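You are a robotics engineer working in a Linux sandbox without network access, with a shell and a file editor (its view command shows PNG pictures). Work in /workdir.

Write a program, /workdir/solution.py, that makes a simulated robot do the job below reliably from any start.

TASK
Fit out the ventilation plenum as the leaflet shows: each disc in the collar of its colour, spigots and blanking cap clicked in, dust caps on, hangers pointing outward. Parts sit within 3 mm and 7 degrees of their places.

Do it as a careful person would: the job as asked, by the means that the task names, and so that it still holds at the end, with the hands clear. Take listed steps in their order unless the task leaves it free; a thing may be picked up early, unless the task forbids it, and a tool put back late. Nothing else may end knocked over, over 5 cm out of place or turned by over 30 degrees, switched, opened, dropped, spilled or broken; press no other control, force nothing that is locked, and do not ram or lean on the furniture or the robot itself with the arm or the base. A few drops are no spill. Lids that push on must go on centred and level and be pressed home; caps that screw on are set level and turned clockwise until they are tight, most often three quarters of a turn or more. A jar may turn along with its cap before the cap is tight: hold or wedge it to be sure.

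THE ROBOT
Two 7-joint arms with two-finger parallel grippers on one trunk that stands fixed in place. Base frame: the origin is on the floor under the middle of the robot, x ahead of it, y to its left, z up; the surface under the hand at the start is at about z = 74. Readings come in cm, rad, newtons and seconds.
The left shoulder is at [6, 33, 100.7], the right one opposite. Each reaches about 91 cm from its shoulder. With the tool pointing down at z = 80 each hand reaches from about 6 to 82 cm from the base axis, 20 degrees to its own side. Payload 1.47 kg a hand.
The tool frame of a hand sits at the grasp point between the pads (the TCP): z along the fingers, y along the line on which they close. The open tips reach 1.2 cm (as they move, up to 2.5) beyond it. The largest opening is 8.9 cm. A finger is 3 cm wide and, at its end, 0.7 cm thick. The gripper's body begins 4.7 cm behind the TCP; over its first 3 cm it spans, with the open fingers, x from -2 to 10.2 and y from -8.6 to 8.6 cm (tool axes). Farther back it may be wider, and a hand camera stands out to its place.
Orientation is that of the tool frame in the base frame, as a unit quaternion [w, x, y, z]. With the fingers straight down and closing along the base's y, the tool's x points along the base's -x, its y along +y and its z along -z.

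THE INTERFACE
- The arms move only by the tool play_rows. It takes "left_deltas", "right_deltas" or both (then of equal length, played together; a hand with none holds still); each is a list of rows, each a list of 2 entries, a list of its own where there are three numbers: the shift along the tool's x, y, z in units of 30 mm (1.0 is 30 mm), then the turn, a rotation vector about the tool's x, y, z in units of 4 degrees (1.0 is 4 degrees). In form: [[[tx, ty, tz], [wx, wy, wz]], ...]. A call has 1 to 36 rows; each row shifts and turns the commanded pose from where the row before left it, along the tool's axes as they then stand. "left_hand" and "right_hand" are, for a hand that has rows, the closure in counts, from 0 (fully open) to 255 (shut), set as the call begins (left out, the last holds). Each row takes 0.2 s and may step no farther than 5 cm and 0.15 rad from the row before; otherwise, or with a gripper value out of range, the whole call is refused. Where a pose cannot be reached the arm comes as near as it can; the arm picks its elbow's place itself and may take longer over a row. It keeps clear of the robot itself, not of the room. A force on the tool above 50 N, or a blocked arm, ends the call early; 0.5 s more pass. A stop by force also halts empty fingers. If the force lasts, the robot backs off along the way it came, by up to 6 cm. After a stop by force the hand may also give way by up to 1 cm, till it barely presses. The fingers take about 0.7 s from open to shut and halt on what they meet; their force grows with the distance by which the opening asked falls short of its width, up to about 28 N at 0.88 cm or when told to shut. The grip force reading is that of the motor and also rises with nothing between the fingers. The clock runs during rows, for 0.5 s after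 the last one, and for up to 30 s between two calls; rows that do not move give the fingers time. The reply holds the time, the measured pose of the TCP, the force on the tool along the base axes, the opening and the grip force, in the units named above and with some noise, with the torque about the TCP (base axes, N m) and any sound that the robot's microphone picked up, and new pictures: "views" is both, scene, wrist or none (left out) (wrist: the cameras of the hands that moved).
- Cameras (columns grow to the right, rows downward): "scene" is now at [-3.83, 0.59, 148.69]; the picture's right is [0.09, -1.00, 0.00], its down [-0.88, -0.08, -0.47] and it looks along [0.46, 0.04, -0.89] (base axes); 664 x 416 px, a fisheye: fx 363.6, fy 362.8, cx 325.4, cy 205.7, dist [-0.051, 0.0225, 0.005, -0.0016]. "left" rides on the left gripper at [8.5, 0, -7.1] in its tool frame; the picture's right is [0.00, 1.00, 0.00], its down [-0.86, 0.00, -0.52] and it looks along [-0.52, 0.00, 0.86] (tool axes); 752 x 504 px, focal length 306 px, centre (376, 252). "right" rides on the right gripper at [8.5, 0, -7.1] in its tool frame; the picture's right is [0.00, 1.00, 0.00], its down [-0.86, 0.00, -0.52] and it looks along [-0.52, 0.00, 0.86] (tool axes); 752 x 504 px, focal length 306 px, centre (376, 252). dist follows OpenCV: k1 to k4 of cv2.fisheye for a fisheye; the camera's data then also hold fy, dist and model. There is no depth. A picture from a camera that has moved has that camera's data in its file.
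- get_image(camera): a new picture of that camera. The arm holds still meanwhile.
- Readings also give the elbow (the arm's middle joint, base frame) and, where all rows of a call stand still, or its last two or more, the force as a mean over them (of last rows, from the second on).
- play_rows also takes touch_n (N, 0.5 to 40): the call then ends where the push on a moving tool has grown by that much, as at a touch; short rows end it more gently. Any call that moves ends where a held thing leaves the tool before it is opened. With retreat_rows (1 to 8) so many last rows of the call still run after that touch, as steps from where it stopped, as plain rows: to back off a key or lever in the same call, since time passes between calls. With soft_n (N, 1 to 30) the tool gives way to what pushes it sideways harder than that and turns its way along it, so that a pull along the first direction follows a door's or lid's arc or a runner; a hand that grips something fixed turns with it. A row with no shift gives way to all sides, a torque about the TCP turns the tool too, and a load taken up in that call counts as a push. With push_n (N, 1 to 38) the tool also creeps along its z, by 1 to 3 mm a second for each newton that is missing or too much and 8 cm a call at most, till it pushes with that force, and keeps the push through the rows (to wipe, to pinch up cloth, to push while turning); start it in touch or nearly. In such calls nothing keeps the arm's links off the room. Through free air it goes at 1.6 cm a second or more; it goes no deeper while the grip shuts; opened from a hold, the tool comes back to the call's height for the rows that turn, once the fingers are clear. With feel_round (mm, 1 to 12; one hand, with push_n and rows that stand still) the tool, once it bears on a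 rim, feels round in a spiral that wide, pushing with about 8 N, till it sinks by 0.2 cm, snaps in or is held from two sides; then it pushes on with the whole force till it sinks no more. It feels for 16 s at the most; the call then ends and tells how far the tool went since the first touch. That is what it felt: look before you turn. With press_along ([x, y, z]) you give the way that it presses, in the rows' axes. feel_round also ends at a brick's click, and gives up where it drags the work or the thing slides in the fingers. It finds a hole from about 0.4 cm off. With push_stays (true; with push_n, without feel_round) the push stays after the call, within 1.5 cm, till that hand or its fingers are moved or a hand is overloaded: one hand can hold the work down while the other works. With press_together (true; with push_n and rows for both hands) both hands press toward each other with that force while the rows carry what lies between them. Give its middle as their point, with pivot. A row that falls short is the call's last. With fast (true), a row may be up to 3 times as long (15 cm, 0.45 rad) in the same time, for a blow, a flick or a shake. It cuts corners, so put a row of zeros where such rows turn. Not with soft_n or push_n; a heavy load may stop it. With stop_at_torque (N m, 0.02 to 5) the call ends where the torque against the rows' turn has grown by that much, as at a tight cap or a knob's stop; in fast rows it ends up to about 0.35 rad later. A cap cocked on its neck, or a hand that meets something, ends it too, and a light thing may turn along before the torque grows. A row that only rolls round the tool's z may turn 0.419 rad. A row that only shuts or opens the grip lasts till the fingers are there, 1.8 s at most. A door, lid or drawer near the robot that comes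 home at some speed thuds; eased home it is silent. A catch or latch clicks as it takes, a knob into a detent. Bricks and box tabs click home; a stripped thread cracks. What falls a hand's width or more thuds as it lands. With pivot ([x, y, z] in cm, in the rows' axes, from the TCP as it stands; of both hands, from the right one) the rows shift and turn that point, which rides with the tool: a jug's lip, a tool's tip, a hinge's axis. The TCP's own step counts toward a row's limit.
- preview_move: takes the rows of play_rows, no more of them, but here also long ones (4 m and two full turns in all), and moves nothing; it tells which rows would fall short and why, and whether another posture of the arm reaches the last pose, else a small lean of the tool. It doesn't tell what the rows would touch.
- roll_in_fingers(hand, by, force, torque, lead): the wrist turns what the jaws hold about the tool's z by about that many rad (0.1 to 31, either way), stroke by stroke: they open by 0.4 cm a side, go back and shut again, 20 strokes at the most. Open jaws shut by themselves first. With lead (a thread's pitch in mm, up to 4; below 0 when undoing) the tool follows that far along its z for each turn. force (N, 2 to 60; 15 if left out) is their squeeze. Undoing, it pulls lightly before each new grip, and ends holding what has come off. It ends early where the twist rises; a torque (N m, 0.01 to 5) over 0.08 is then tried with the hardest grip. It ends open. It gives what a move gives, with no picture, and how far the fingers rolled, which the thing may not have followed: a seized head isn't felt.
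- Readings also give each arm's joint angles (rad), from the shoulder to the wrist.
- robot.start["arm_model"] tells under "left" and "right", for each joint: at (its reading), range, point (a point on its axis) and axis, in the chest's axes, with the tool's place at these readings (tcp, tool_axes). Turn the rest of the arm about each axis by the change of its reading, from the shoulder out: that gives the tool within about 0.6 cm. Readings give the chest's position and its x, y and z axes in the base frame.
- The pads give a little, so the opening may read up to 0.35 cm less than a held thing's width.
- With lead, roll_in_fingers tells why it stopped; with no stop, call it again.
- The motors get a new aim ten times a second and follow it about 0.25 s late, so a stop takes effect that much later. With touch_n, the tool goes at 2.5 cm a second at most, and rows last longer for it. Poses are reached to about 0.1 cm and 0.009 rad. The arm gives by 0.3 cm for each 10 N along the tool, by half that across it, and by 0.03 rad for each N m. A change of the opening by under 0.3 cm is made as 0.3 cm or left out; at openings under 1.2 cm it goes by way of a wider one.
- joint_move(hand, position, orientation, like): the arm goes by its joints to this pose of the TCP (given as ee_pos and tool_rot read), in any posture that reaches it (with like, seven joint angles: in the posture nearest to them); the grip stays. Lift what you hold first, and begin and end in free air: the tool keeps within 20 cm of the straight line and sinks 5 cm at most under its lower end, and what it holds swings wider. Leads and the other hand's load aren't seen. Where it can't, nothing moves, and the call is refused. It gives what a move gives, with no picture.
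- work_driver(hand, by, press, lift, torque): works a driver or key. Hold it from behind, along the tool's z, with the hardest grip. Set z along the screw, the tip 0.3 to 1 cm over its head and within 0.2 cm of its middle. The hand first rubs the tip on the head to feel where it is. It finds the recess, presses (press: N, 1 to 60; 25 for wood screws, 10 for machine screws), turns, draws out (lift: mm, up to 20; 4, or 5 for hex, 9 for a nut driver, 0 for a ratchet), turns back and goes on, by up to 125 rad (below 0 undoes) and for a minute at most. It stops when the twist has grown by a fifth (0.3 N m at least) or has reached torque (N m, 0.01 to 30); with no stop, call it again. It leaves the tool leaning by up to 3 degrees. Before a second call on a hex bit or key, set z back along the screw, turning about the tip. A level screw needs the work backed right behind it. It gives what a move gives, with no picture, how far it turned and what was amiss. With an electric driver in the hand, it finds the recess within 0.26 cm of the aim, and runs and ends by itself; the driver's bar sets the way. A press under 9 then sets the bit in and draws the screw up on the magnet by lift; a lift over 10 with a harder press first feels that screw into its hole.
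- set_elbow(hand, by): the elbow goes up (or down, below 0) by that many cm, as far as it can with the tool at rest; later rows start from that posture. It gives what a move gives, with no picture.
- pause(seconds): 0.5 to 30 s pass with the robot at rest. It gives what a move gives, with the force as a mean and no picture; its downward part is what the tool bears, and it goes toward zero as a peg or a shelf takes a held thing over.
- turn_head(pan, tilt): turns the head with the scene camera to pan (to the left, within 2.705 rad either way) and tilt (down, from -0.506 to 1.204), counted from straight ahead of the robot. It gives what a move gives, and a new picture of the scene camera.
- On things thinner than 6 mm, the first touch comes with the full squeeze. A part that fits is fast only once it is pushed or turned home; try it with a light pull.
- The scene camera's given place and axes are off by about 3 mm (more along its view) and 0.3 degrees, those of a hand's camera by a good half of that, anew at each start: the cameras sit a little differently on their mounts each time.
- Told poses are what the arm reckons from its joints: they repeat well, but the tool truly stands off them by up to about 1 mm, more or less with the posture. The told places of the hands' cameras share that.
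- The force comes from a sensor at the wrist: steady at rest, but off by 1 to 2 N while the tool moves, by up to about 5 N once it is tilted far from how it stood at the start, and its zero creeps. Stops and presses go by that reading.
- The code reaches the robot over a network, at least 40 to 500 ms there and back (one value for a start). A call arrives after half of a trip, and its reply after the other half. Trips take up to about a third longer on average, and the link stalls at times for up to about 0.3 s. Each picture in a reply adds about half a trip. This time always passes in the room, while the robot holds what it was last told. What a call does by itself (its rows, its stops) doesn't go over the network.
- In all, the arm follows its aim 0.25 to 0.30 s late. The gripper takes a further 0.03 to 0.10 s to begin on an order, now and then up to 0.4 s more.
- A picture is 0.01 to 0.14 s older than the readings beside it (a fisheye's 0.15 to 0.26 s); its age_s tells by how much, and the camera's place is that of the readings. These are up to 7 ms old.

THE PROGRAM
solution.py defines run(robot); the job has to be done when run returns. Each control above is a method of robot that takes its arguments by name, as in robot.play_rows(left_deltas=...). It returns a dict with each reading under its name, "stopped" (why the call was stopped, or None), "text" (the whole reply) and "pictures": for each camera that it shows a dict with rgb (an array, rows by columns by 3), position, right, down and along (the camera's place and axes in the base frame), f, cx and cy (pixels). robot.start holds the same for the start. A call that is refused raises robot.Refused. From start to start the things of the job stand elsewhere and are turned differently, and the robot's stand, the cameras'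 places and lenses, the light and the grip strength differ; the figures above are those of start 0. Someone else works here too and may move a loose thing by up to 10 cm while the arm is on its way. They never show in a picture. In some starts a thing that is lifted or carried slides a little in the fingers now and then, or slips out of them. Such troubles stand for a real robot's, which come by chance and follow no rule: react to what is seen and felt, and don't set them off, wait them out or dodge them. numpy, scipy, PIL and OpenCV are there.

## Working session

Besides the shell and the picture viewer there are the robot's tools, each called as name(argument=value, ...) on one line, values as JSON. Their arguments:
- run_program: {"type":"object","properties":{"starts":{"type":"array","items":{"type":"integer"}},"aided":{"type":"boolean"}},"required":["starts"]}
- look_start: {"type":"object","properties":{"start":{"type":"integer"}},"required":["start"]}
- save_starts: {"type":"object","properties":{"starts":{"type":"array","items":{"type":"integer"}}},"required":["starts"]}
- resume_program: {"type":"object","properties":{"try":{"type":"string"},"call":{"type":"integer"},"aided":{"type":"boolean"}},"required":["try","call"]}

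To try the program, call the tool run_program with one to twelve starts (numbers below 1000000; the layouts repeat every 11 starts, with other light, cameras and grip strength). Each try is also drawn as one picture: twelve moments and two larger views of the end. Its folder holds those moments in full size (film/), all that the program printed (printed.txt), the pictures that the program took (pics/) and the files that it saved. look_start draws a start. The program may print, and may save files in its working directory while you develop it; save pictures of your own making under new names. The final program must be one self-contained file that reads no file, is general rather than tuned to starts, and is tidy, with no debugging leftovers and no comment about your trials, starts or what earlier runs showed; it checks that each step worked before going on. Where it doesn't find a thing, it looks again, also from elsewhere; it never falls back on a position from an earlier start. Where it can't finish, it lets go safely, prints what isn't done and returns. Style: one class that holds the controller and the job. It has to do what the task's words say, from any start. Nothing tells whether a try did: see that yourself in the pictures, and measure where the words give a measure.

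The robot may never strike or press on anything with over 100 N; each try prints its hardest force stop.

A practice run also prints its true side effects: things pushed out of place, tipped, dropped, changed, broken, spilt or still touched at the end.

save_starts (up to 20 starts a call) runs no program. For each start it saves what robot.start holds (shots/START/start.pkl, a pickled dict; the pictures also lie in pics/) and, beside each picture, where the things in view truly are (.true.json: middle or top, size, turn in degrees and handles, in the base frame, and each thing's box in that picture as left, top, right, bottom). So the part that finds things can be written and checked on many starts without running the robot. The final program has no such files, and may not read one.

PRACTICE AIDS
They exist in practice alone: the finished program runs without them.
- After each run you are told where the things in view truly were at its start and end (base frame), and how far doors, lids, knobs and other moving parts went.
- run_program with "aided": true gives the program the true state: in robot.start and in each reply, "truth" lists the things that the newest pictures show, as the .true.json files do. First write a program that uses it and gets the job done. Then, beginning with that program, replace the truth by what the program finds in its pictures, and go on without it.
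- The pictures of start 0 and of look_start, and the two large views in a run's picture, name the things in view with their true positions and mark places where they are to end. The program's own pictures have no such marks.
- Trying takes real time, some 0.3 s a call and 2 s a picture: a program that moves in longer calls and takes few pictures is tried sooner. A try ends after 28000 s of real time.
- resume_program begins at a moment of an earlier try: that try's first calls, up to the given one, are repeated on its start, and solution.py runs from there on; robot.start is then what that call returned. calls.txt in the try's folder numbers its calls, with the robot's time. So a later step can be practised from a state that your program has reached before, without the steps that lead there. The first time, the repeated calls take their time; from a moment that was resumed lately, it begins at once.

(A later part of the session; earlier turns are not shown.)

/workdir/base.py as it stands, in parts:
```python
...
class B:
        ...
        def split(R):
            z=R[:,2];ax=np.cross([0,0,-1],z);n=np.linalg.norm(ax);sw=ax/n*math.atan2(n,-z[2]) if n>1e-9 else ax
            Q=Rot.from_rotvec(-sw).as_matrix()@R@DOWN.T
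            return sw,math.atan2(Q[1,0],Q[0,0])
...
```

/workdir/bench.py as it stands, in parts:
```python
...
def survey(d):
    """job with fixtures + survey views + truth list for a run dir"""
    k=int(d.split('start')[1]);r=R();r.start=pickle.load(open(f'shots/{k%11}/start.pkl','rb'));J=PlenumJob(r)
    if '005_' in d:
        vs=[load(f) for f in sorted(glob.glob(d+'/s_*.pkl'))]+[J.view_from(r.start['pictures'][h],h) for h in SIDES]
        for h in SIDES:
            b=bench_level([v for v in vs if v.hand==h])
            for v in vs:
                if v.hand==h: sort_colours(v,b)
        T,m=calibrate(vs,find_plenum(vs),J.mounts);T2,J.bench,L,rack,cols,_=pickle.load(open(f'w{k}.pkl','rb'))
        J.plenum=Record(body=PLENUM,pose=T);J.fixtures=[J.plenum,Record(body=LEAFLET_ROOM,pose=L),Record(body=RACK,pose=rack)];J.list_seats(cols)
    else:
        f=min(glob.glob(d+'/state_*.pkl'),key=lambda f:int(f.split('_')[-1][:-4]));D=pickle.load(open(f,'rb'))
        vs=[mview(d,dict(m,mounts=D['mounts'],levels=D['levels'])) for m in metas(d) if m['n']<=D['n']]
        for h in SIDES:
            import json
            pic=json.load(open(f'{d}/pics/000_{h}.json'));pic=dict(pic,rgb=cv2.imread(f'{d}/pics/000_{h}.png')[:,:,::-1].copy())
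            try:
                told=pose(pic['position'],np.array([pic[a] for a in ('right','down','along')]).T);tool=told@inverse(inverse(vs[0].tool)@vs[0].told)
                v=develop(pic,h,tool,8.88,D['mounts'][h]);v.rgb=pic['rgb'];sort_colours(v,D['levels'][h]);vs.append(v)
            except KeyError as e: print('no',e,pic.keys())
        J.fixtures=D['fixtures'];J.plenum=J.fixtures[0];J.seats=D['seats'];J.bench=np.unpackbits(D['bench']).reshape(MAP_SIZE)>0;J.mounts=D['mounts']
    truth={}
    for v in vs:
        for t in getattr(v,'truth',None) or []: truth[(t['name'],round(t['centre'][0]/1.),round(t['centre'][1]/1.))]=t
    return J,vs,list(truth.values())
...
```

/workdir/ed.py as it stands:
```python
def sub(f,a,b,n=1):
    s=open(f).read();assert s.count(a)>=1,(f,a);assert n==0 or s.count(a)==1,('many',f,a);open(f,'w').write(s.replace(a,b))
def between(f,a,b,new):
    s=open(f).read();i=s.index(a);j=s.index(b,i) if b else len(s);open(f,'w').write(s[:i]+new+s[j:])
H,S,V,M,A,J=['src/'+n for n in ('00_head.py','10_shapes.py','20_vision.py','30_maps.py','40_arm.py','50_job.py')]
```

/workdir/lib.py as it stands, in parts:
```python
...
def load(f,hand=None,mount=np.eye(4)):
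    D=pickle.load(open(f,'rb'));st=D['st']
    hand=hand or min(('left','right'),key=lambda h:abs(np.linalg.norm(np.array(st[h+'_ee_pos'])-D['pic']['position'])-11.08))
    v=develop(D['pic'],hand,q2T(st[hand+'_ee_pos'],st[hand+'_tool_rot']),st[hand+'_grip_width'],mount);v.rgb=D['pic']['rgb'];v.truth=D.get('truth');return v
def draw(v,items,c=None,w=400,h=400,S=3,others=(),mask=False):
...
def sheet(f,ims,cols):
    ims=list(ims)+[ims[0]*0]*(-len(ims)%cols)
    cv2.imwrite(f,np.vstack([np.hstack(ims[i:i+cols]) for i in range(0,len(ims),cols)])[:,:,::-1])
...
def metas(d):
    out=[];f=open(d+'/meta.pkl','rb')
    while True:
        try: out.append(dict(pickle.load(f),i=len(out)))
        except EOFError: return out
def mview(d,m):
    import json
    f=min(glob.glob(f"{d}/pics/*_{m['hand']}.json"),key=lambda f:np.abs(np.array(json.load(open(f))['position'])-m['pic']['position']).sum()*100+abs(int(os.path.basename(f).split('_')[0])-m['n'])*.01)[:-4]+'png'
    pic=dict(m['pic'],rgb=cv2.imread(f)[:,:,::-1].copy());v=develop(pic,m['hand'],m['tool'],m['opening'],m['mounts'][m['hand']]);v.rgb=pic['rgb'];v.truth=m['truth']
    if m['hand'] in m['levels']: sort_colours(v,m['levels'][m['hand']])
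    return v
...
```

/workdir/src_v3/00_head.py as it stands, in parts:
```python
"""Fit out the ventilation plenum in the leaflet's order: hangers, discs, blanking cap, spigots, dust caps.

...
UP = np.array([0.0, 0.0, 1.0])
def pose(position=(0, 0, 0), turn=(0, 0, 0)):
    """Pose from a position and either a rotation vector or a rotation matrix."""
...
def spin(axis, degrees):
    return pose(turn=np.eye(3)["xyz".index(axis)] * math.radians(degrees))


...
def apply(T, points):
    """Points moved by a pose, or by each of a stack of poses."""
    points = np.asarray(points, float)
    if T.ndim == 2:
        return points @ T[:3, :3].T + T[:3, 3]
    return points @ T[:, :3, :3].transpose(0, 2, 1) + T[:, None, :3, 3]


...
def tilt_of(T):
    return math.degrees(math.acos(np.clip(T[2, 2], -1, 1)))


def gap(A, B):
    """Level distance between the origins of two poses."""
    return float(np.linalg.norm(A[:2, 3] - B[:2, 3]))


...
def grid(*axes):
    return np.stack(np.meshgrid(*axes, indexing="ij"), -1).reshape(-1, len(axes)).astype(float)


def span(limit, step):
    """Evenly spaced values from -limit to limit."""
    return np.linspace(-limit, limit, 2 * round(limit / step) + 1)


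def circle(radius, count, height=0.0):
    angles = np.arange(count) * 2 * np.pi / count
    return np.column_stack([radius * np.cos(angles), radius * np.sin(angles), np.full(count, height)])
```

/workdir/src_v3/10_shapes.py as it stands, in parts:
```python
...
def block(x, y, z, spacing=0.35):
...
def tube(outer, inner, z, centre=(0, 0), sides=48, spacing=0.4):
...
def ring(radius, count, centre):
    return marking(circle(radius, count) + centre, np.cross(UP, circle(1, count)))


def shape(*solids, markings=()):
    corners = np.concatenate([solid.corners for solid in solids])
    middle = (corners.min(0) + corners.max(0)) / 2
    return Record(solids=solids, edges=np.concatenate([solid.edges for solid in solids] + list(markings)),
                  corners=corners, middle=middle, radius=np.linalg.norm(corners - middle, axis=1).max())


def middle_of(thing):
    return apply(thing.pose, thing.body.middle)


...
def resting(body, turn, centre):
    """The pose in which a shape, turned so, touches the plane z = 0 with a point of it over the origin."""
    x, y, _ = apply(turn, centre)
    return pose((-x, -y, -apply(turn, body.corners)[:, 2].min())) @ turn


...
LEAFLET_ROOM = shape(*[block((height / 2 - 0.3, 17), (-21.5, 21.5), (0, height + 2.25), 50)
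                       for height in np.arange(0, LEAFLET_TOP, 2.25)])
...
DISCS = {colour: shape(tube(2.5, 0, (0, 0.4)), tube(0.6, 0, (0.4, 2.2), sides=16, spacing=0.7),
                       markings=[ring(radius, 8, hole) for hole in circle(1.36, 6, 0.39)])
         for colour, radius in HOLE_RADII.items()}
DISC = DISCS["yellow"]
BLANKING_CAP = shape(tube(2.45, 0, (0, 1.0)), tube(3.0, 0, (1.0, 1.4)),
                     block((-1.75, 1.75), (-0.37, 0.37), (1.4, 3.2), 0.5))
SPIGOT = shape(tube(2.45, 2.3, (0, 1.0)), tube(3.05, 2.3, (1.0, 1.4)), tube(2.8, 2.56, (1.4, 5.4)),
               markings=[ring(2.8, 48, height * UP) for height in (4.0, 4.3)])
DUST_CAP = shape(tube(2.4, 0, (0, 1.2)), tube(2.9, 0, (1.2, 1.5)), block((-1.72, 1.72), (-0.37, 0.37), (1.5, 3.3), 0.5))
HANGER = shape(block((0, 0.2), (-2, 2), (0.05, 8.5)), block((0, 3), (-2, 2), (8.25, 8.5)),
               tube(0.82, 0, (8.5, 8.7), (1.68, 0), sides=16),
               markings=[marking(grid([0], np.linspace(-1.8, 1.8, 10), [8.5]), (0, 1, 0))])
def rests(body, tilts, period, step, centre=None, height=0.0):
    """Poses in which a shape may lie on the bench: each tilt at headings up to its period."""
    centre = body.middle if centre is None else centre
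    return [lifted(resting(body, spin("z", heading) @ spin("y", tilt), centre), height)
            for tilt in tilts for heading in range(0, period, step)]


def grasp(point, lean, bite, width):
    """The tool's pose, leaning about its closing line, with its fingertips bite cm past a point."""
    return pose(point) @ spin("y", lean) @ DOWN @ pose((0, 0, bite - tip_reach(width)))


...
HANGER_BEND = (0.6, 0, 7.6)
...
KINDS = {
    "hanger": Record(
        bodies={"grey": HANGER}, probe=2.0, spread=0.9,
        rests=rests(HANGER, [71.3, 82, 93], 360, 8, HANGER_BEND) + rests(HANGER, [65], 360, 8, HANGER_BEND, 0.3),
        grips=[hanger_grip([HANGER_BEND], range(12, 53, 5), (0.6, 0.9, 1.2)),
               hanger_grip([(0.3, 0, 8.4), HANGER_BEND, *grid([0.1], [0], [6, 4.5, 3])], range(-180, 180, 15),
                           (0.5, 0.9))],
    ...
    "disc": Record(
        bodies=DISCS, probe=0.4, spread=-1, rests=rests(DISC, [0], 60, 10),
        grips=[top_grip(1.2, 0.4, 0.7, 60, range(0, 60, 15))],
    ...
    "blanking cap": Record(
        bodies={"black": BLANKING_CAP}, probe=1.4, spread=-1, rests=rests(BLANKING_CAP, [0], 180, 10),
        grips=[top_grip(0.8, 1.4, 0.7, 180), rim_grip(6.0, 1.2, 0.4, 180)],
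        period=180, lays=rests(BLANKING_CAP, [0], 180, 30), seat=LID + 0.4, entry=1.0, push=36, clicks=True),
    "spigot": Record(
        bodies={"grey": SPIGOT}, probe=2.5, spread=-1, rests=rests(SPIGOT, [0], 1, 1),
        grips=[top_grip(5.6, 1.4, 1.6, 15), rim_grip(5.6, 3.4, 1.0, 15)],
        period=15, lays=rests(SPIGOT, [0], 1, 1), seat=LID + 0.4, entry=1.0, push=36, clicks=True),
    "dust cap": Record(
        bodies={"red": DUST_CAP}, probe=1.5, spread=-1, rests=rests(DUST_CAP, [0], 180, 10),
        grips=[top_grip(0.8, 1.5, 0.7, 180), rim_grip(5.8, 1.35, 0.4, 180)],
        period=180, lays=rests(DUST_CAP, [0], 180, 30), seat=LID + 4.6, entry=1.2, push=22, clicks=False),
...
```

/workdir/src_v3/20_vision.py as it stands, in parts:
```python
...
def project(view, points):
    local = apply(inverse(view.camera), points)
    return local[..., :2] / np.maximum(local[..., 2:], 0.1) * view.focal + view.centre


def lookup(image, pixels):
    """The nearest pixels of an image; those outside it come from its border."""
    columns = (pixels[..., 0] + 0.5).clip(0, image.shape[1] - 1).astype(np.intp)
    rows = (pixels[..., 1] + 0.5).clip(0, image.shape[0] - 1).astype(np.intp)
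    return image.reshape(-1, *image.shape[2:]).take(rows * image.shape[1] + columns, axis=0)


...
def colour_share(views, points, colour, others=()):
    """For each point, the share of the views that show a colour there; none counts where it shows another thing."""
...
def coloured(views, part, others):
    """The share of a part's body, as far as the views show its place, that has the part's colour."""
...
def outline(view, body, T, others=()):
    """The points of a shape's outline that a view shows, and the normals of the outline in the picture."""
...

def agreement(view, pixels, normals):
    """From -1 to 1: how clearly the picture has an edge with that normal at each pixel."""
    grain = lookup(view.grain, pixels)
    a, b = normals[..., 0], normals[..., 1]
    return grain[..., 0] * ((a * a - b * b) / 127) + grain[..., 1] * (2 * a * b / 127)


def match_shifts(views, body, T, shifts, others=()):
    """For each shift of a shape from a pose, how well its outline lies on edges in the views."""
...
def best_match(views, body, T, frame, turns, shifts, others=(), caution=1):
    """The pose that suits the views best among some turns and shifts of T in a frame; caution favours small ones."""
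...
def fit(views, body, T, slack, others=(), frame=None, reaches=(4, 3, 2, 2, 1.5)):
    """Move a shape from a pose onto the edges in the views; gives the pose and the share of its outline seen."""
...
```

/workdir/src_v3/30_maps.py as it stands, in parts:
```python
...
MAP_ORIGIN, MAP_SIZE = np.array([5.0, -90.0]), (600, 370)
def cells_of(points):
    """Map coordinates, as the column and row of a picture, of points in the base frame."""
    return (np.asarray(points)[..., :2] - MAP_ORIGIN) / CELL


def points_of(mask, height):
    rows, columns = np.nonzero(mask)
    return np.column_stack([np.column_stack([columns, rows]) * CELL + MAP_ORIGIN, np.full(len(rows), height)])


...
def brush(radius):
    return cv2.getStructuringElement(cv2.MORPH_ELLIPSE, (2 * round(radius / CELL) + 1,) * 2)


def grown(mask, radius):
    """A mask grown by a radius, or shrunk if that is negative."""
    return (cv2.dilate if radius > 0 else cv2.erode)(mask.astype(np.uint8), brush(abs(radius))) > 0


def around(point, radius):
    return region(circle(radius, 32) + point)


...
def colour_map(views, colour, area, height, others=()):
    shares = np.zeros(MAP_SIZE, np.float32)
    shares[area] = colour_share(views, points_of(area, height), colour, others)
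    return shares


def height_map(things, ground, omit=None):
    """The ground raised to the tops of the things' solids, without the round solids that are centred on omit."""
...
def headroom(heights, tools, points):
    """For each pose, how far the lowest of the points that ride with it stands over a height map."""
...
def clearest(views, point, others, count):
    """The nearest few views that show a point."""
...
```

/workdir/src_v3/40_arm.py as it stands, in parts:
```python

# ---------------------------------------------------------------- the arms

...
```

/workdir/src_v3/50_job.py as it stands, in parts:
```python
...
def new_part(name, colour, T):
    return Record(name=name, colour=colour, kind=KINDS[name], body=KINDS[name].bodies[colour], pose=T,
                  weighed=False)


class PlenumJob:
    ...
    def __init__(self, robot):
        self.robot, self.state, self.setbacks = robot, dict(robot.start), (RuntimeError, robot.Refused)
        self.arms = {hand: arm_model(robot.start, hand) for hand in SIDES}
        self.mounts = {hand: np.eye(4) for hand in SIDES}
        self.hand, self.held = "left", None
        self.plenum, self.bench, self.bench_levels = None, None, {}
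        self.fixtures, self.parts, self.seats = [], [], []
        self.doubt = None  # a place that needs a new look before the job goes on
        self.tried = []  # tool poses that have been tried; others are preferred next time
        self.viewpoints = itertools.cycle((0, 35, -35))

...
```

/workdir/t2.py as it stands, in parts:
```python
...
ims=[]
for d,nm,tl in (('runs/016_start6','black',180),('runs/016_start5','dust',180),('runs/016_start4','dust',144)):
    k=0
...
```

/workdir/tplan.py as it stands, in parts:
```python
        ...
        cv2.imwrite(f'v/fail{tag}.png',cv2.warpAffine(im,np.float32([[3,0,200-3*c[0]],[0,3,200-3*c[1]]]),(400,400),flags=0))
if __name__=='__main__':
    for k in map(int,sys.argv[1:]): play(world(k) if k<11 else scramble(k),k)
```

View /workdir/v.png

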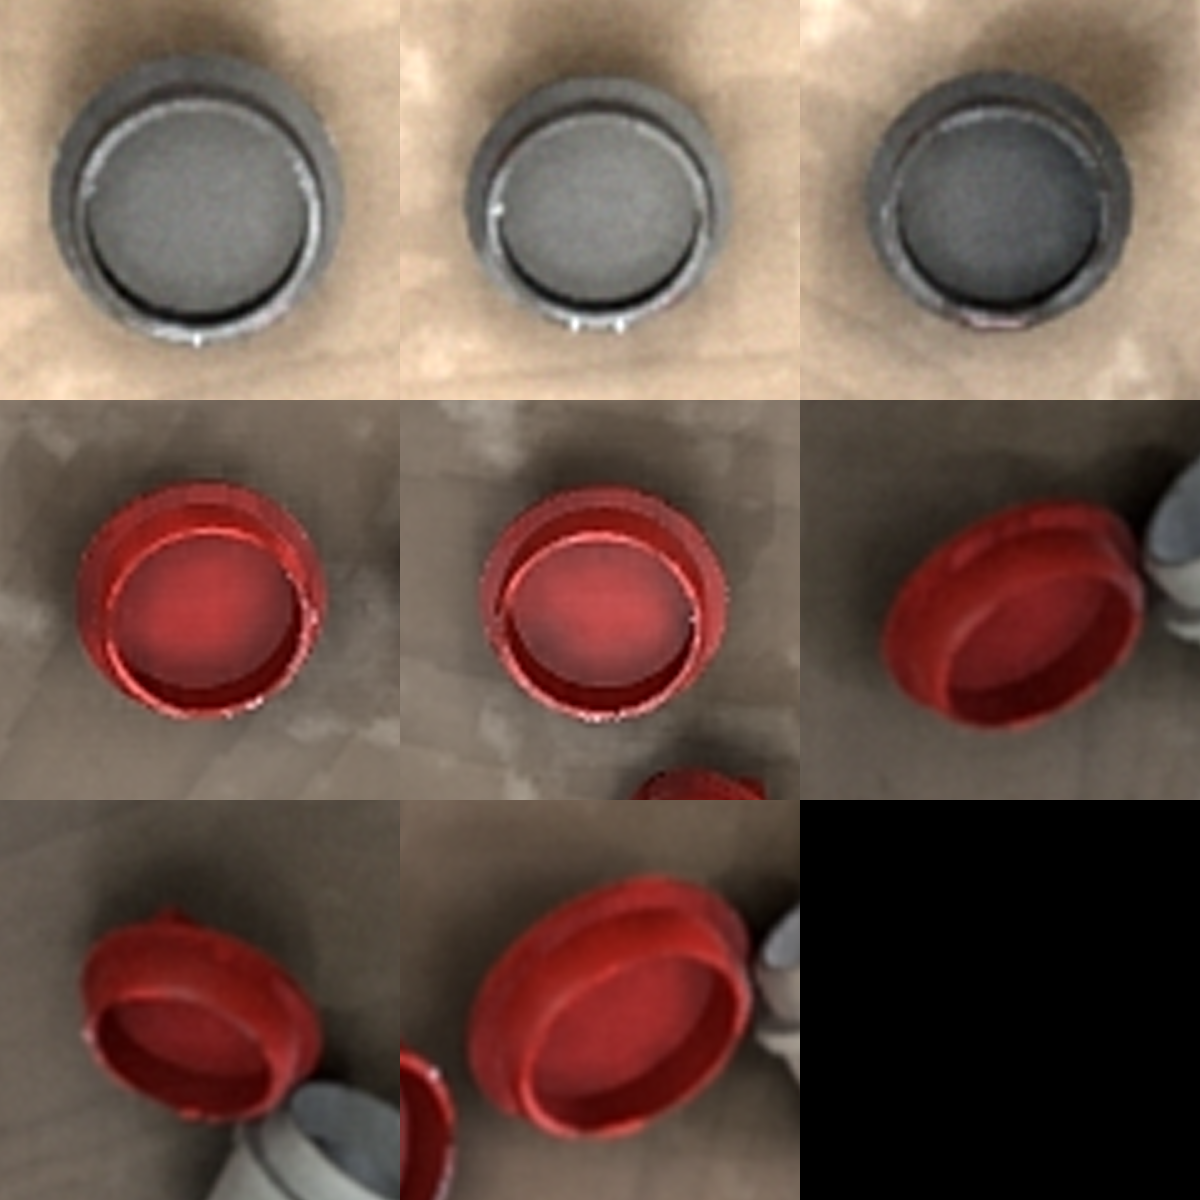

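```bash
cd /workdir && python - <<'EOF'
from ed import *
sub(S,"shape(tube(2.45, 0, (0, 1.0)), tube(3.0, 0, (1.0, 1.4)),","shape(tube(2.45, 2.2, (0, 1.0)), tube(3.0, 0, (1.0, 1.4)),")
sub(S,"DUST_CAP = shape(tube(2.4, 0, (0, 1.2)), tube(2.9, 0, (1.2, 1.5)), block(","DUST_CAP = shape(tube(2.4, 2.25, (0, 1.2)), tube(2.9, 0, (1.2, 1.5)),\n                 block(")
sub(S,"markings=[ring(radius, 8, hole) for hole in circle(1.36, 6, 0.39)])","markings=[ring(radius, 8, hole) for face in (0.01, 0.39) for hole in circle(1.36, 6, face)])")
EOF
cat > fall.py <<'EOF'
from lib import *
GH=shape(tube(3.3, 0, (-2, 2.5)))
def cases(dirs=('runs/016_start4','runs/016_start5','runs/016_start6')):
    for d in dirs:
        D=pickle.load(open(min(glob.glob(d+'/state_*.pkl'),key=lambda f:int(f.split('_')[-1][:-4])),'rb'))
        bench=np.unpackbits(D['bench']).reshape(MAP_SIZE)>0
        M=metas(d);groups={}
        for m in M:
            for s in m['stack']:
                if s.startswith('DROPPED'): groups.setdefault(s,[]).append(m)
        for s,ms in groups.items():
            name,colour,mode,x,y=s[8:].split('|');p=np.array([float(x),float(y),74.])
            others=list(D['fixtures'])
            th=ms[-1]['things'][len(others):]
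            for nm,T in th:
                if nm: 
                    q=min([q for q in D['parts'] if q.name==nm],key=lambda q:gap(q.pose,T));others.append(new_part(nm,q.colour,T))
                elif gap(T,pose(p))>.1: others.append(Record(body=GH,pose=T))
            truth={tuple(np.round(t['centre'],0)):t for m in ms for t in m['truth'] or [] if name in t['name'] and (name!='disc' or colour in t['name'])}
            truth=[t for t in truth.values() if all(np.linalg.norm(middle_of(o)-t['centre'])>2.5 for o in others[3:])]
            yield Record(d=d,n=ms[0]['n'],name=name,colour=colour,mode=mode,p=p,others=others,bench=bench,ms=ms,truth=truth,level=D['fixtures'][0].pose[2,3],views=lambda d=d,ms=ms:[mview(d,m) for m in ms])
def report(c,found,vs,dt,ims):
    body=KINDS[c.name].bodies[c.colour];s=f'{c.d[-1]}/{c.n} {c.colour} {c.name} {c.mode} {dt:.1f}s: '
    for T,sup in found[:3]:
        m=apply(T,body.middle if c.name!='hanger' else [1.5,0,4.25]);s+=f'[{m[0]:.1f},{m[1]:.1f},{m[2]:.1f} t{tilt_of(T):.0f} s{sup:.2f} c{coloured(vs,new_part(c.name,c.colour,T),c.others):.2f}] '
    print(s,'TRUE',[(t['centre'],t['tilt']) for t in c.truth],flush=True)
    v=vs[len(vs)//2]
    if found:
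        near=clearest(vs,apply(found[0][0],body.middle),c.others,1);v=near[0] if near else v
        im=draw(v,[(body,found[0][0])],None,250,250,2,c.others)
    else: im=draw(v,[],project(v,c.p),250,250,.5)
    cv2.putText(im,f"{c.d[-1]}/{c.n} {c.name} {found[0][1] if found else 0:.2f}",(2,14),0,.45,(255,255,0),1);ims.append(im)
EOF
cat > t3.py <<'EOF'
from fall import *
def tumbles(body, step, rolls, tilts=None):
    out=[]
    for tilt in tilts if tilts is not None else range(0,181,step):
        count=max(1,round(360*math.sin(math.radians(tilt))/step))
        for heading in np.arange(count)*360/count:
            for roll in rolls:
                out.append(resting(body, spin('z',heading)@spin('y',tilt)@spin('z',roll), body.middle))
    return out
TUM={'disc':tumbles(DISC,15,[0]),'spigot':tumbles(SPIGOT,15,[0]),'dust cap':tumbles(DUST_CAP,15,[0,45,90,135]),'blanking cap':tumbles(BLANKING_CAP,15,[0,45,90,135]),
     'hanger':tumbles(HANGER,12,[0,90,180,270],range(57,125,11))}
def blurred(view,s):
    return Record(**{**vars(view),'grain':cv2.GaussianBlur(view.grain.astype(np.float32),(0,0),s).astype(np.int8)})
def find_fallen(views,name,colour,area,level,others,S=1.5,K=8):
    kind=KINDS[name];body=kind.bodies[colour]
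    tops=height_map(others,np.float32(level))
    tinted=colour_map(views,colour,area,level+1.5,others)>0.4
    high=area&(tops>level)&(height_map([o for o in others if o.body is LEAFLET_ROOM],np.float32(0))==0)
    P=points_of(high,0);P[:,2]=tops[high]+1
    sh=np.zeros(MAP_SIZE,np.float32);sh[high]=colour_share(views,P,colour,[o for o in others if getattr(o,'colour',None)==colour])
    tinted|=sh>0.6
    tinted=grown(grown(grown(tinted,0.6),-1.5),1.2)&area
    places=points_of(tinted[::1,::1],0);places=places[(np.round(cells_of(places)).sum(1)%2==0)]
    soft=[blurred(v,S) for v in views];cands=[]
    low=cv2.erode(tops,brush(0.3))
    N=len(places)
    while len(places):
        middle=places[np.linalg.norm(places-places[0],axis=1)<9].mean(0);mine=np.linalg.norm(places-middle,axis=1)<6.5;mine[0]=True
        tile,places=places[mine],places[~mine];middle=np.r_[tile.mean(0)[:2],np.median(lookup(tops,cells_of(tile)))]
        near=clearest(soft,middle+UP*2.5,others,3)
        if not near: continue
        best=np.zeros(len(tile));poses=np.zeros((len(tile),4,4))
        for rest in TUM[name]:
            c=apply(rest,body.corners[::3] if name!='hanger' else body.edges[::4,0])
            sp=tile.copy();sp[:,2]=(lookup(low,cells_of(tile[:,None]+c))-c[:,2]).max(1)
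            sc=match_shifts(near,body,pose(middle)@rest,sp-middle)
            b=sc>best;best[b]=sc[b];poses[b]=rest;poses[b,:3,3]+=sp[b]
        for _ in range(3):
            i=best.argmax()
            if best[i]<=0: break
            cands.append((best[i],poses[i].copy()));best[np.linalg.norm(tile-tile[i],axis=1)<1]=0
    cands.sort(key=lambda c:-c[0]);found=[]
    for sc,T in cands[:K]:
        near=clearest(views,apply(T,body.middle)+UP*1.5,others,4)
        if not near: continue
        T,_=fit(near,body,T,(1,1,1,15,15,15),others,reaches=(6,5,4,3))
        if name not in('hanger','spigot'):
            T=best_match(near,body,T,T,grid([0],[0],span(kind.period/2,10)),np.zeros((1,3)),others,0)
        found.append(fit(near,body,T,(.5,.5,.5,5,5,5),others))
    print('   places',N,'coarse',np.round([c[0] for c in cands[:4]],2))
    return sorted(found,key=lambda f:-f[1])
if __name__=='__main__':
    ims=[];k=int(sys.argv[1])
    for i,c in enumerate(cases()):
        if i%2!=k: continue
        vs=c.views();t0=time.process_time()
        found=find_fallen(vs,c.name,c.colour,around(c.p,28)&c.bench,c.level,c.others)
        report(c,found,vs,time.process_time()-t0,ims)
    sheet(f'v{k}.png',ims,6)
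EOF
export OMP_NUM_THREADS=1 OPENBLAS_NUM_THREADS=1; (timeout 570 python t3.py 0 > o0.txt 2>&1 & timeout 570 python t3.py 1 > o1.txt 2>&1; wait); cat o0.txt o1.txt
```

```text
   places 4825 coarse [0.36 0.34 0.34 0.33]
4/43 grey hanger plenum 68.5s: [74.0,-0.2,85.6 t113 s0.49 c0.99] [75.0,-4.0,80.1 t74 s0.46 c0.97] [73.9,0.8,85.6 t113 s0.43 c0.99]  TRUE [([50.9, 4.6, 83.8], 90)]
   places 129 coarse [0.38 0.27 0.27]
4/80 orange disc bench 0.9s: [69.0,33.6,75.1 t1 s0.66 c1.00] [68.5,32.8,75.6 t42 s0.31 c1.00] [67.4,33.4,75.3 t94 s0.20 c0.60]  TRUE [([69.1, 33.6, 75.1], 0)]
   places 107 coarse [0.37 0.31 0.29]
4/118 yellow disc plenum 0.9s: [43.8,1.0,84.4 t5 s0.38 c0.82] [44.5,1.8,85.2 t106 s0.27 c0.65] [45.4,0.8,84.0 t41 s0.19 c0.86]  TRUE [([43.7, 0.5, 82.6], 0)]
   places 450 coarse [0.57 0.55 0.54 0.45]
4/149 black blanking cap bench 9.9s: [65.2,24.5,75.7 t2 s0.60 c1.00] [45.7,9.9,83.9 t168 s0.50 c0.23] [52.4,17.6,83.0 t147 s0.44 c0.26]  TRUE [([65.2, 24.4, 75.6], 0)]
   places 3578 coarse [0.62 0.55 0.53 0.51]
4/182 grey spigot plenum 17.4s: [31.7,-8.2,76.9 t174 s0.60 c0.95] [44.3,15.4,86.2 t28 s0.45 c0.43] [51.6,16.0,85.4 t30 s0.40 c0.57]  TRUE []
   places 3345 coarse [0.53 0.48 0.43 0.41]
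4/213 grey spigot rack 17.5s: [68.1,5.6,77.0 t93 s0.70 c0.98] [68.1,5.5,77.0 t93 s0.69 c0.98] [32.0,-8.2,77.3 t173 s0.55 c0.80]  TRUE [([68.2, 5.5, 77.0], 94)]
   places 307 coarse [0.45 0.42 0.41 0.25]
4/257 red dust cap rack 5.4s: [37.5,-12.8,75.6 t1 s0.68 c0.99] [37.5,-12.8,75.6 t0 s0.66 c1.00] [35.2,-10.2,76.0 t57 s0.34 c0.28]  TRUE [([37.6, -12.8, 75.6], 0), ([44.4, -16.2, 75.6], 0)]
   places 244 coarse [0.63 0.37 0.35 0.33]
4/290 red dust cap bench 5.2s: [77.0,-25.9,75.5 t0 s0.78 c1.00] [45.7,-26.3,77.5 t155 s0.30 c0.70] [77.3,-24.5,75.7 t131 s0.27 c0.91]  TRUE [([37.6, -12.8, 75.6], 0), ([77.0, -25.9, 75.6], 0)]
   places 2436 coarse [0.41 0.37 0.36 0.36]
5/47 grey hanger bench 36.3s: [67.5,0.0,82.6 t129 s0.51 c0.15] [53.0,16.5,81.8 t81 s0.49 c0.43] [49.8,20.6,80.0 t56 s0.45 c0.91]  TRUE [([28.8, 31.3, 1.5], 90)]
   places 130 coarse [0.38 0.27 0.26]
5/95 orange disc bench 0.9s: [45.7,-35.8,75.0 t0 s0.66 c0.99] [45.5,-36.6,75.6 t33 s0.33 c0.98] [47.2,-36.4,76.8 t91 s0.20 c0.53]  TRUE [([45.6, -35.7, 75.1], 0)]
   places 160 coarse [0.44 0.39 0.37 0.35]
5/130 yellow disc plenum 1.7s: [51.5,5.4,83.5 t27 s0.77 c0.85] [49.8,7.0,82.2 t107 s0.36 c0.23] [52.6,19.2,85.4 t58 s0.34 c0.21]  TRUE [([51.5, 5.5, 83.6], 26)]
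   places 135 coarse [0.47 0.27 0.25]
5/165 green disc bench 0.9s: [71.2,-31.1,75.1 t1 s0.81 c0.86] [71.1,-30.5,75.5 t28 s0.51 c0.84] [70.0,-30.3,76.3 t53 s0.28 c0.83]  TRUE [([71.2, -30.9, 75.1], 0)]
   places 5686 coarse [0.45 0.44 0.42 0.39]
5/196 grey spigot plenum 30.4s: [55.6,0.9,86.6 t16 s0.41 c0.41] [62.2,8.8,85.6 t2 s0.40 c0.99] [56.0,17.3,85.5 t32 s0.39 c0.46]  TRUE [([71.3, 17.3, 77.5], 59)]
   places 845 coarse [0.67 0.49 0.42 0.39]
5/235 grey spigot bench 5.7s: [44.5,-28.1,76.8 t178 s0.65 c0.84] [45.0,-28.0,76.9 t169 s0.44 c0.76] [54.6,-1.6,85.1 t32 s0.38 c0.17]  TRUE [([63.1, 54.9, 77.0], 94)]
   places 0 coarse []
5/274 red dust cap rack 0.0s:  TRUE [([98.3, -37.8, 75.6], 0)]
   places 287 coarse [0.79 0.54 0.54 0.17]
5/313 red dust cap bench 5.9s: [52.4,43.7,75.2 t168 s0.61 c0.86] [51.5,43.7,75.0 t148 s0.52 c0.87] [53.2,43.7,75.5 t164 s0.46 c0.87]  TRUE [([98.3, -37.8, 75.6], 0), ([52.3, 43.8, 75.6], 180)]
   places 108 coarse [0.4  0.34 0.28]
6/61 orange disc plenum 1.0s: [69.6,11.6,75.1 t135 s0.60 c1.00] [69.8,13.1,75.8 t91 s0.25 c0.55] [68.4,13.6,76.0 t102 s0.20 c0.35]  TRUE [([69.6, 11.7, 75.2], 137)]
   places 136 coarse [0.39 0.38 0.34]
6/96 yellow disc rack 0.3s: [75.3,-14.8,75.0 t1 s0.73 c0.95] [74.5,-15.6,75.1 t56 s0.48 c0.95] [76.3,-13.3,77.5 t123 s0.28 c0.00]  TRUE [([75.2, -14.8, 75.1], 0)]
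   places 94 coarse [0.38 0.36 0.35 0.31]
6/124 green disc plenum 0.6s: [45.8,-32.1,75.9 t107 s0.28 c0.79] [55.9,15.7,83.9 t59 s0.28 c0.16] [47.7,-30.9,77.9 t64 s0.26 c0.81]  TRUE [([47.0, -33.6, 75.2], 137)]
   places 473 coarse [0.66 0.45 0.44 0.2 ]
6/163 grey spigot bench 3.8s: [47.6,-42.2,76.7 t178 s0.61 c0.87] [48.4,-42.8,77.6 t165 s0.36 c0.76] [46.6,-42.0,78.3 t11 s0.33 c0.69]  TRUE [([72.4, 25.4, 76.7], 0)]
   places 784 coarse [0.52 0.46 0.42 0.4 ]
6/206 grey spigot bench 4.5s: [56.0,16.1,84.7 t59 s0.40 c0.43] [55.5,28.1,79.6 t14 s0.39 c0.67] [48.8,13.0,85.5 t1 s0.38 c0.46]  TRUE [([-32.6, 23.3, 3.0], 94)]
   places 207 coarse [0.34 0.29 0.28 0.27]
6/246 grey spigot bench 1.8s: [51.1,17.2,84.8 t9 s0.35 c0.59] [52.4,16.9,84.1 t26 s0.33 c0.83] [55.8,29.1,79.3 t29 s0.29 c0.59]  TRUE [([78.2, 55.1, 76.7], 0), ([-32.6, 23.3, 3.0], 94)]
   places 297 coarse [0.57 0.42 0.37 0.35]
6/280 red dust cap bench 4.9s: [74.1,-9.4,75.6 t1 s0.75 c1.00] [52.9,-17.4,79.3 t115 s0.41 c0.81] [52.9,-16.6,79.1 t156 s0.36 c0.86]  TRUE [([74.1, -9.4, 75.6], 0)]
   places 282 coarse [0.66 0.46 0.43 0.31]
6/321 red dust cap bench 5.2s: [57.9,-37.1,75.2 t164 s0.42 c0.95] [51.8,-19.0,78.0 t176 s0.33 c0.91] [57.8,-38.1,75.2 t154 s0.33 c0.93]  TRUE [([58.0, -37.1, 75.6], 144)]
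   places 306 coarse [0.42 0.35 0.31 0.31]
4/63 grey hanger bench 4.8s: [64.2,-50.1,75.3 t86 s0.63 c0.92] [64.5,-50.0,72.9 t82 s0.48 c0.92] [65.9,-50.6,75.3 t94 s0.42 c0.45]  TRUE [([64.5, -50.1, 75.5], 90)]
   places 0 coarse []
4/98 purple disc bench 0.0s:  TRUE [([89.0, 50.6, 75.2], 137)]
   places 141 coarse [0.49 0.46 0.27]
4/133 blue disc rack 0.9s: [47.1,-11.8,75.3 t134 s0.76 c0.95] [48.1,-12.7,76.5 t46 s0.65 c0.95] [48.3,-11.1,77.2 t102 s0.10 c0.67]  TRUE [([47.2, -11.9, 75.1], 136)]
   places 4748 coarse [0.5  0.48 0.47 0.43]
4/165 grey spigot plenum 22.3s: [44.0,17.4,85.7 t2 s0.41 c0.63] [44.3,9.9,86.1 t15 s0.39 c0.74] [51.8,17.4,85.3 t1 s0.38 c0.70]  TRUE []
   places 1786 coarse [0.57 0.52 0.48 0.47]
4/198 grey spigot rack 9.7s: [41.9,-23.4,77.1 t93 s0.66 c1.00] [31.8,-8.2,76.9 t173 s0.56 c0.80] [32.3,-8.5,77.1 t14 s0.45 c0.71]  TRUE [([41.9, -23.4, 77.0], 94)]
   places 1212 coarse [0.47 0.47 0.41 0.38]
4/231 grey spigot bench 8.2s: [45.1,18.6,84.1 t46 s0.41 c0.24] [72.4,43.0,77.0 t171 s0.36 c0.80] [52.7,18.7,85.2 t90 s0.31 c0.55]  TRUE [([72.7, 43.6, 76.7], 0), ([68.2, 5.5, 77.0], 94)]
   places 360 coarse [0.52 0.35 0.33 0.32]
4/274 red dust cap rack 7.5s: [37.6,-12.8,75.6 t1 s0.74 c1.00] [42.8,-27.3,77.4 t74 s0.33 c0.75] [38.1,-12.9,75.2 t158 s0.31 c1.00]  TRUE [([43.3, -26.7, 75.6], 144), ([37.6, -12.8, 75.6], 0)]
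   places 464 coarse [0.54 0.44 0.35 0.33]
4/307 red dust cap rack 9.2s: [48.4,-22.6,75.6 t144 s0.63 c1.00] [48.8,-22.4,76.0 t61 s0.40 c0.95] [37.7,-12.8,75.5 t138 s0.34 c0.97]  TRUE [([37.6, -12.8, 75.6], 0), ([48.4, -22.6, 75.6], 144)]
   places 4711 coarse [0.45 0.35 0.34 0.33]
5/77 grey hanger plenum 58.7s: [61.4,0.6,82.1 t78 s0.64 c1.00] [82.4,6.9,81.7 t126 s0.49 c0.90] [81.8,2.7,82.0 t123 s0.47 c0.90]  TRUE [([28.8, 31.3, 1.5], 90), ([61.3, 0.5, 82.3], 80)]
   places 134 coarse [0.34 0.27 0.25]
5/115 purple disc bench 0.9s: [72.2,36.9,75.0 t0 s0.75 c0.95] [71.2,35.7,75.7 t87 s0.20 c0.56] [70.4,37.2,75.8 t92 s0.18 c0.61]  TRUE [([72.2, 37.1, 75.1], 0)]
   places 115 coarse [0.46 0.44 0.3 ]
5/146 blue disc bench 0.8s: [74.1,27.4,75.3 t135 s0.75 c0.96] [75.3,27.3,76.5 t45 s0.61 c0.93] [74.1,29.0,77.8 t90 s0.22 c0.54]  TRUE [([74.0, 27.5, 75.2], 137)]
   places 546 coarse [0.58 0.54 0.52 0.48]
5/181 black blanking cap plenum 11.3s: [51.0,26.6,75.6 t2 s0.72 c0.97] [61.8,17.1,83.7 t171 s0.51 c0.31] [54.1,17.2,83.6 t172 s0.46 c0.26]  TRUE [([50.9, 26.7, 75.6], 0)]
   places 786 coarse [0.45 0.45 0.4  0.39]
5/214 grey spigot bench 4.9s: [63.2,54.7,77.1 t93 s0.73 c1.00] [54.3,22.1,85.2 t178 s0.42 c0.44] [53.6,20.4,84.6 t49 s0.39 c0.31]  TRUE [([63.1, 54.9, 77.0], 94)]
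   places 1197 coarse [0.68 0.56 0.53 0.48]
5/253 grey spigot bench 7.1s: [44.5,-28.1,76.8 t178 s0.67 c0.85] [45.1,-27.6,77.2 t167 s0.42 c0.74] [59.0,-20.5,77.9 t178 s0.41 c0.65]  TRUE [([63.1, 54.9, 77.0], 94)]
   places 152 coarse [0.62 0.44 0.37]
5/294 red dust cap bench 3.4s: [45.8,39.5,75.5 t141 s0.72 c1.00] [45.5,39.8,75.5 t167 s0.44 c0.96] [45.4,40.8,74.9 t140 s0.37 c0.91]  TRUE [([45.7, 39.6, 75.6], 144), ([98.3, -37.8, 75.6], 0)]
   places 948 coarse [0.53 0.47 0.46 0.4 ]
6/45 grey hanger bench 11.5s: [73.4,21.7,78.4 t127 s0.45 c0.47] [77.5,15.6,86.8 t80 s0.43 c0.64] [53.7,14.2,84.5 t113 s0.41 c0.83]  TRUE [([89.8, 21.2, 75.8], 90)]
   places 136 coarse [0.36 0.26 0.25]
6/81 purple disc bench 0.9s: [74.1,38.8,75.1 t0 s0.71 c0.98] [74.1,38.4,75.3 t21 s0.45 c0.99] [73.0,39.8,75.1 t91 s0.19 c0.61]  TRUE [([74.1, 38.8, 75.1], 0)]
   places 133 coarse [0.35 0.29 0.28]
6/107 blue disc plenum 1.1s: [58.0,4.7,84.8 t30 s0.32 c0.92] [54.9,3.5,82.3 t105 s0.32 c0.30] [56.8,3.9,84.4 t4 s0.31 c0.92]  TRUE [([57.1, 4.1, 80.7], 180)]
   places 296 coarse [0.66 0.66 0.59 0.59]
6/143 black blanking cap bench 6.9s: [55.8,27.1,74.9 t167 s0.72 c0.98] [51.6,7.5,85.1 t178 s0.60 c0.10] [58.4,14.3,84.7 t170 s0.55 c0.14]  TRUE [([56.0, 27.0, 75.6], 180)]
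   places 4929 coarse [0.54 0.49 0.49 0.48]
6/178 grey spigot plenum 25.8s: [69.5,0.4,77.3 t94 s0.67 c1.00] [58.0,-4.4,85.8 t14 s0.36 c0.73] [50.2,3.8,86.0 t13 s0.34 c0.67]  TRUE [([72.4, 25.4, 76.7], 0)]
   places 2674 coarse [0.6  0.59 0.58 0.58]
6/221 grey spigot rack 10.3s: [69.6,0.6,76.9 t94 s0.78 c0.97] [47.6,-42.4,76.5 t178 s0.66 c0.84] [49.4,-5.6,83.9 t36 s0.48 c0.18]  TRUE [([63.0, 25.5, 76.7], 0), ([55.4, -21.7, 76.7], 0), ([-32.6, 23.3, 3.0], 94)]
   places 180 coarse [0.67 0.55 0.42]
6/263 red dust cap rack 2.5s: [50.8,-18.5,76.5 t157 s0.54 c0.95] [51.2,-17.5,77.9 t159 s0.44 c0.93] [51.0,-17.5,77.5 t161 s0.42 c0.96]  TRUE [([50.4, -17.5, 75.7], 140)]
   places 184 coarse [0.62 0.43 0.41]
6/300 red dust cap bench 3.6s: [52.3,47.5,75.7 t1 s0.78 c1.00] [51.6,47.5,75.1 t166 s0.25 c0.97] [53.6,47.4,76.0 t132 s0.22 c0.93]  TRUE [([52.2, 47.5, 75.6], 0)]
   places 516 coarse [0.63 0.43 0.36 0.35]
6/336 red dust cap rack 10.4s: [67.1,-31.7,75.3 t148 s0.46 c0.99] [67.3,-31.7,74.8 t168 s0.44 c0.99] [51.6,-18.4,78.0 t167 s0.38 c0.85]  TRUE [([67.2, -31.6, 75.6], 144)]
```

```bash
cd /workdir && python - <<'EOF'
from ed import *
sub(S,'''def grasp(point, lean, bite, width):''','''def tumbles(body, rolls):
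    """Poses in which a shape may end after a fall: its axis in all directions, and rolled so about that axis."""
    return [resting(body, spin("z", heading) @ spin("y", tilt) @ spin("z", roll), body.middle)
            for tilt in range(0, 181, 12) for roll in rolls
            for heading in np.linspace(0, 360, 1 + round(29 * math.sin(math.radians(tilt))), endpoint=False)]


def grasp(point, lean, bite, width):''')
sub(S,'''rests(HANGER, [65], 360, 8, HANGER_BEND, 0.3),\n''','''rests(HANGER, [65], 360, 8, HANGER_BEND, 0.3),\n        tumbles=tumbles(HANGER, [0, 90, 180, 270]),\n''')
sub(S,"rests=rests(DISC, [0], 60, 10),","rests=rests(DISC, [0], 60, 10), tumbles=tumbles(DISC, [0]),")
sub(S,"rests=rests(BLANKING_CAP, [0], 180, 10),","rests=rests(BLANKING_CAP, [0], 180, 10),\n        tumbles=tumbles(BLANKING_CAP, [0, 90]),")
sub(S,"rests=rests(SPIGOT, [0], 1, 1),\n        grips","rests=rests(SPIGOT, [0], 1, 1), tumbles=tumbles(SPIGOT, [0]),\n        grips")
sub(S,"rests=rests(DUST_CAP, [0], 180, 10),","rests=rests(DUST_CAP, [0], 180, 10),\n        tumbles=tumbles(DUST_CAP, [0, 90]),")
sub(V,'''def agreement(view, pixels, normals):''','''def unexplained(view, things, blur=0.0):
    """The view without the edges that known things account for, and with the others blurred by so many pixels."""
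    grain = view.grain.astype(np.float32)
    for thing in things:
        points, normals = outline(view, thing.body, thing.pose)
        ends = project(view, points)[:, None] + normals[:, None, ::-1] * ((-2, 2), (2, -2))
        cv2.polylines(grain, ends.round().astype(np.int32), False, 0, 3)
    return Record(**{**vars(view), "grain": (cv2.GaussianBlur(grain, (0, 0), blur) if blur else grain).astype(np.int8)})


def agreement(view, pixels, normals):''')
sub(M,'''# ---------------------------------------------------------------- the arms''','''def tiles(places):
    """Places in groups that are small enough to be seen alike."""
    while len(places):
        middle = places[np.linalg.norm(places - places[0], axis=1) < 6.5].mean(0)
        near = np.linalg.norm(places - middle, axis=1) < 6.5
        yield places[near]
        places = places[~near]


def find_fallen(views, kind, colour, area, level, others):
    """Fitted poses and their support for a part that may lie in any way, also on other things; the best first."""
    body, tops, found = kind.bodies[colour], height_map(others, np.float32(level)), []
    area = area & (height_map([other for other in others if other.body is LEAFLET_ROOM], np.float32(0)) == 0)
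    alike = [other for other in others if getattr(other, "colour", None) == colour]
    tinted = ((colour_map(views, colour, area, level + 1.5, others) > 0.4)
              | (colour_map(views, colour, area & (tops > level), tops[area & (tops > level)] + 1, alike) > 0.6))
    tinted = grown(grown(grown(tinted, 0.6), -1.5), 1.2) & area & (np.indices(MAP_SIZE).sum(0) % 2 == 0)
    sharp, soft = ([unexplained(view, others, blur) for view in views] for blur in (0, 1.5))
    under, points = cv2.erode(tops, brush(0.3)), body.edges[::5, 0]
    for places in tiles(points_of(tinted, 0)):
        middle = places.mean(0) + UP * np.median(lookup(tops, cells_of(places)))
        near, guesses = clearest(soft, middle + 2.5 * UP, others, 3), []
        for rest in kind.tumbles if near else ():
            turned = apply(rest, points)
            spots = places + UP * (lookup(under, cells_of(places[:, None] + turned)) - turned[:, 2]).max(1)[:, None]
            scores = match_shifts(near, body, pose(middle) @ rest, spots - middle)
            guesses.append((scores.max(), pose(spots[scores.argmax()]) @ rest))
        for _, T in sorted(guesses, key=lambda guess: -guess[0])[:12]:
            near = clearest(sharp, apply(T, body.middle) + 1.5 * UP, others, 4)
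            T, _ = fit(near, body, T, (1, 1, 0.3, 8, 8, 8), others, reaches=(5, 4, 3))
            if kind.period < 360:
                T = best_match(near, body, T, T, grid([0], [0], span(kind.period / 2, 10)), np.zeros((1, 3)), others, 0)
            T, support = fit(near, body, T, (0.5, 0.5, 0.3, 4, 4, 4), others)
            over_bench, over_things = apply(T, body.corners)[:, 2].min() - level, headroom(under, T[None], points)[0]
            if over_bench > -0.35 and -1.6 < over_things < 0.6:
                found.append((T, support))
    return sorted(found, key=lambda item: -item[1])


# ---------------------------------------------------------------- the arms''')
EOF
cat > t3.py <<'EOF'
from fall import *
if __name__=='__main__':
    ims=[];k=int(sys.argv[1]);only=sys.argv[2:]
    for i,c in enumerate(cases()):
        if i%2!=k or only and not any(o in c.name or o==f'{c.d[-1]}/{c.n}' for o in only): continue
        vs=c.views();t0=time.process_time()
        found=find_fallen(vs,KINDS[c.name],c.colour,around(c.p,28)&c.bench,c.level,c.others)
        out=[]
        for T,s in found:
            if all(np.linalg.norm((T-U)[:3,3])>1 or np.linalg.norm((T-U)[:3,2])>.15 for U,_ in out): out.append((T,s))
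        report(c,out,vs,time.process_time()-t0,ims)
    sheet(f'v{k}.png',ims,6)
EOF
export OMP_NUM_THREADS=1 OPENBLAS_NUM_THREADS=1; (python t3.py 0 > o0.txt 2>&1 & python t3.py 1 > o1.txt 2>&1; wait); cat o0.txt o1.txt | sort -k3,3 -k2,2
```

```text
          ^^^^^^^^^^^
          ^^^^^^^^^^^
    found=find_fallen(vs,KINDS[c.name],c.colour,around(c.p,28)&c.bench,c.level,c.others)
    found=find_fallen(vs,KINDS[c.name],c.colour,around(c.p,28)&c.bench,c.level,c.others)
NameError: name 'find_fallen' is not defined. Did you mean: 'find_leaflet'?
NameError: name 'find_fallen' is not defined. Did you mean: 'find_leaflet'?
  File "/workdir/t3.py", line 7, in <module>
  File "/workdir/t3.py", line 7, in <module>
Traceback (most recent call last):
Traceback (most recent call last):Traceback (most recent call last):
  File "<stdin>", line 26, in <module>
  File "/workdir/ed.py", line 2, in sub
    s=open(f).read();assert s.count(a)>=1,(f,a);assert n==0 or s.count(a)==1,('many',f,a);open(f,'w').write(s.replace(a,b))
                            ^^^^^^^^^^^^^
AssertionError: ('src/30_maps.py', '# ---------------------------------------------------------------- the arms')
```

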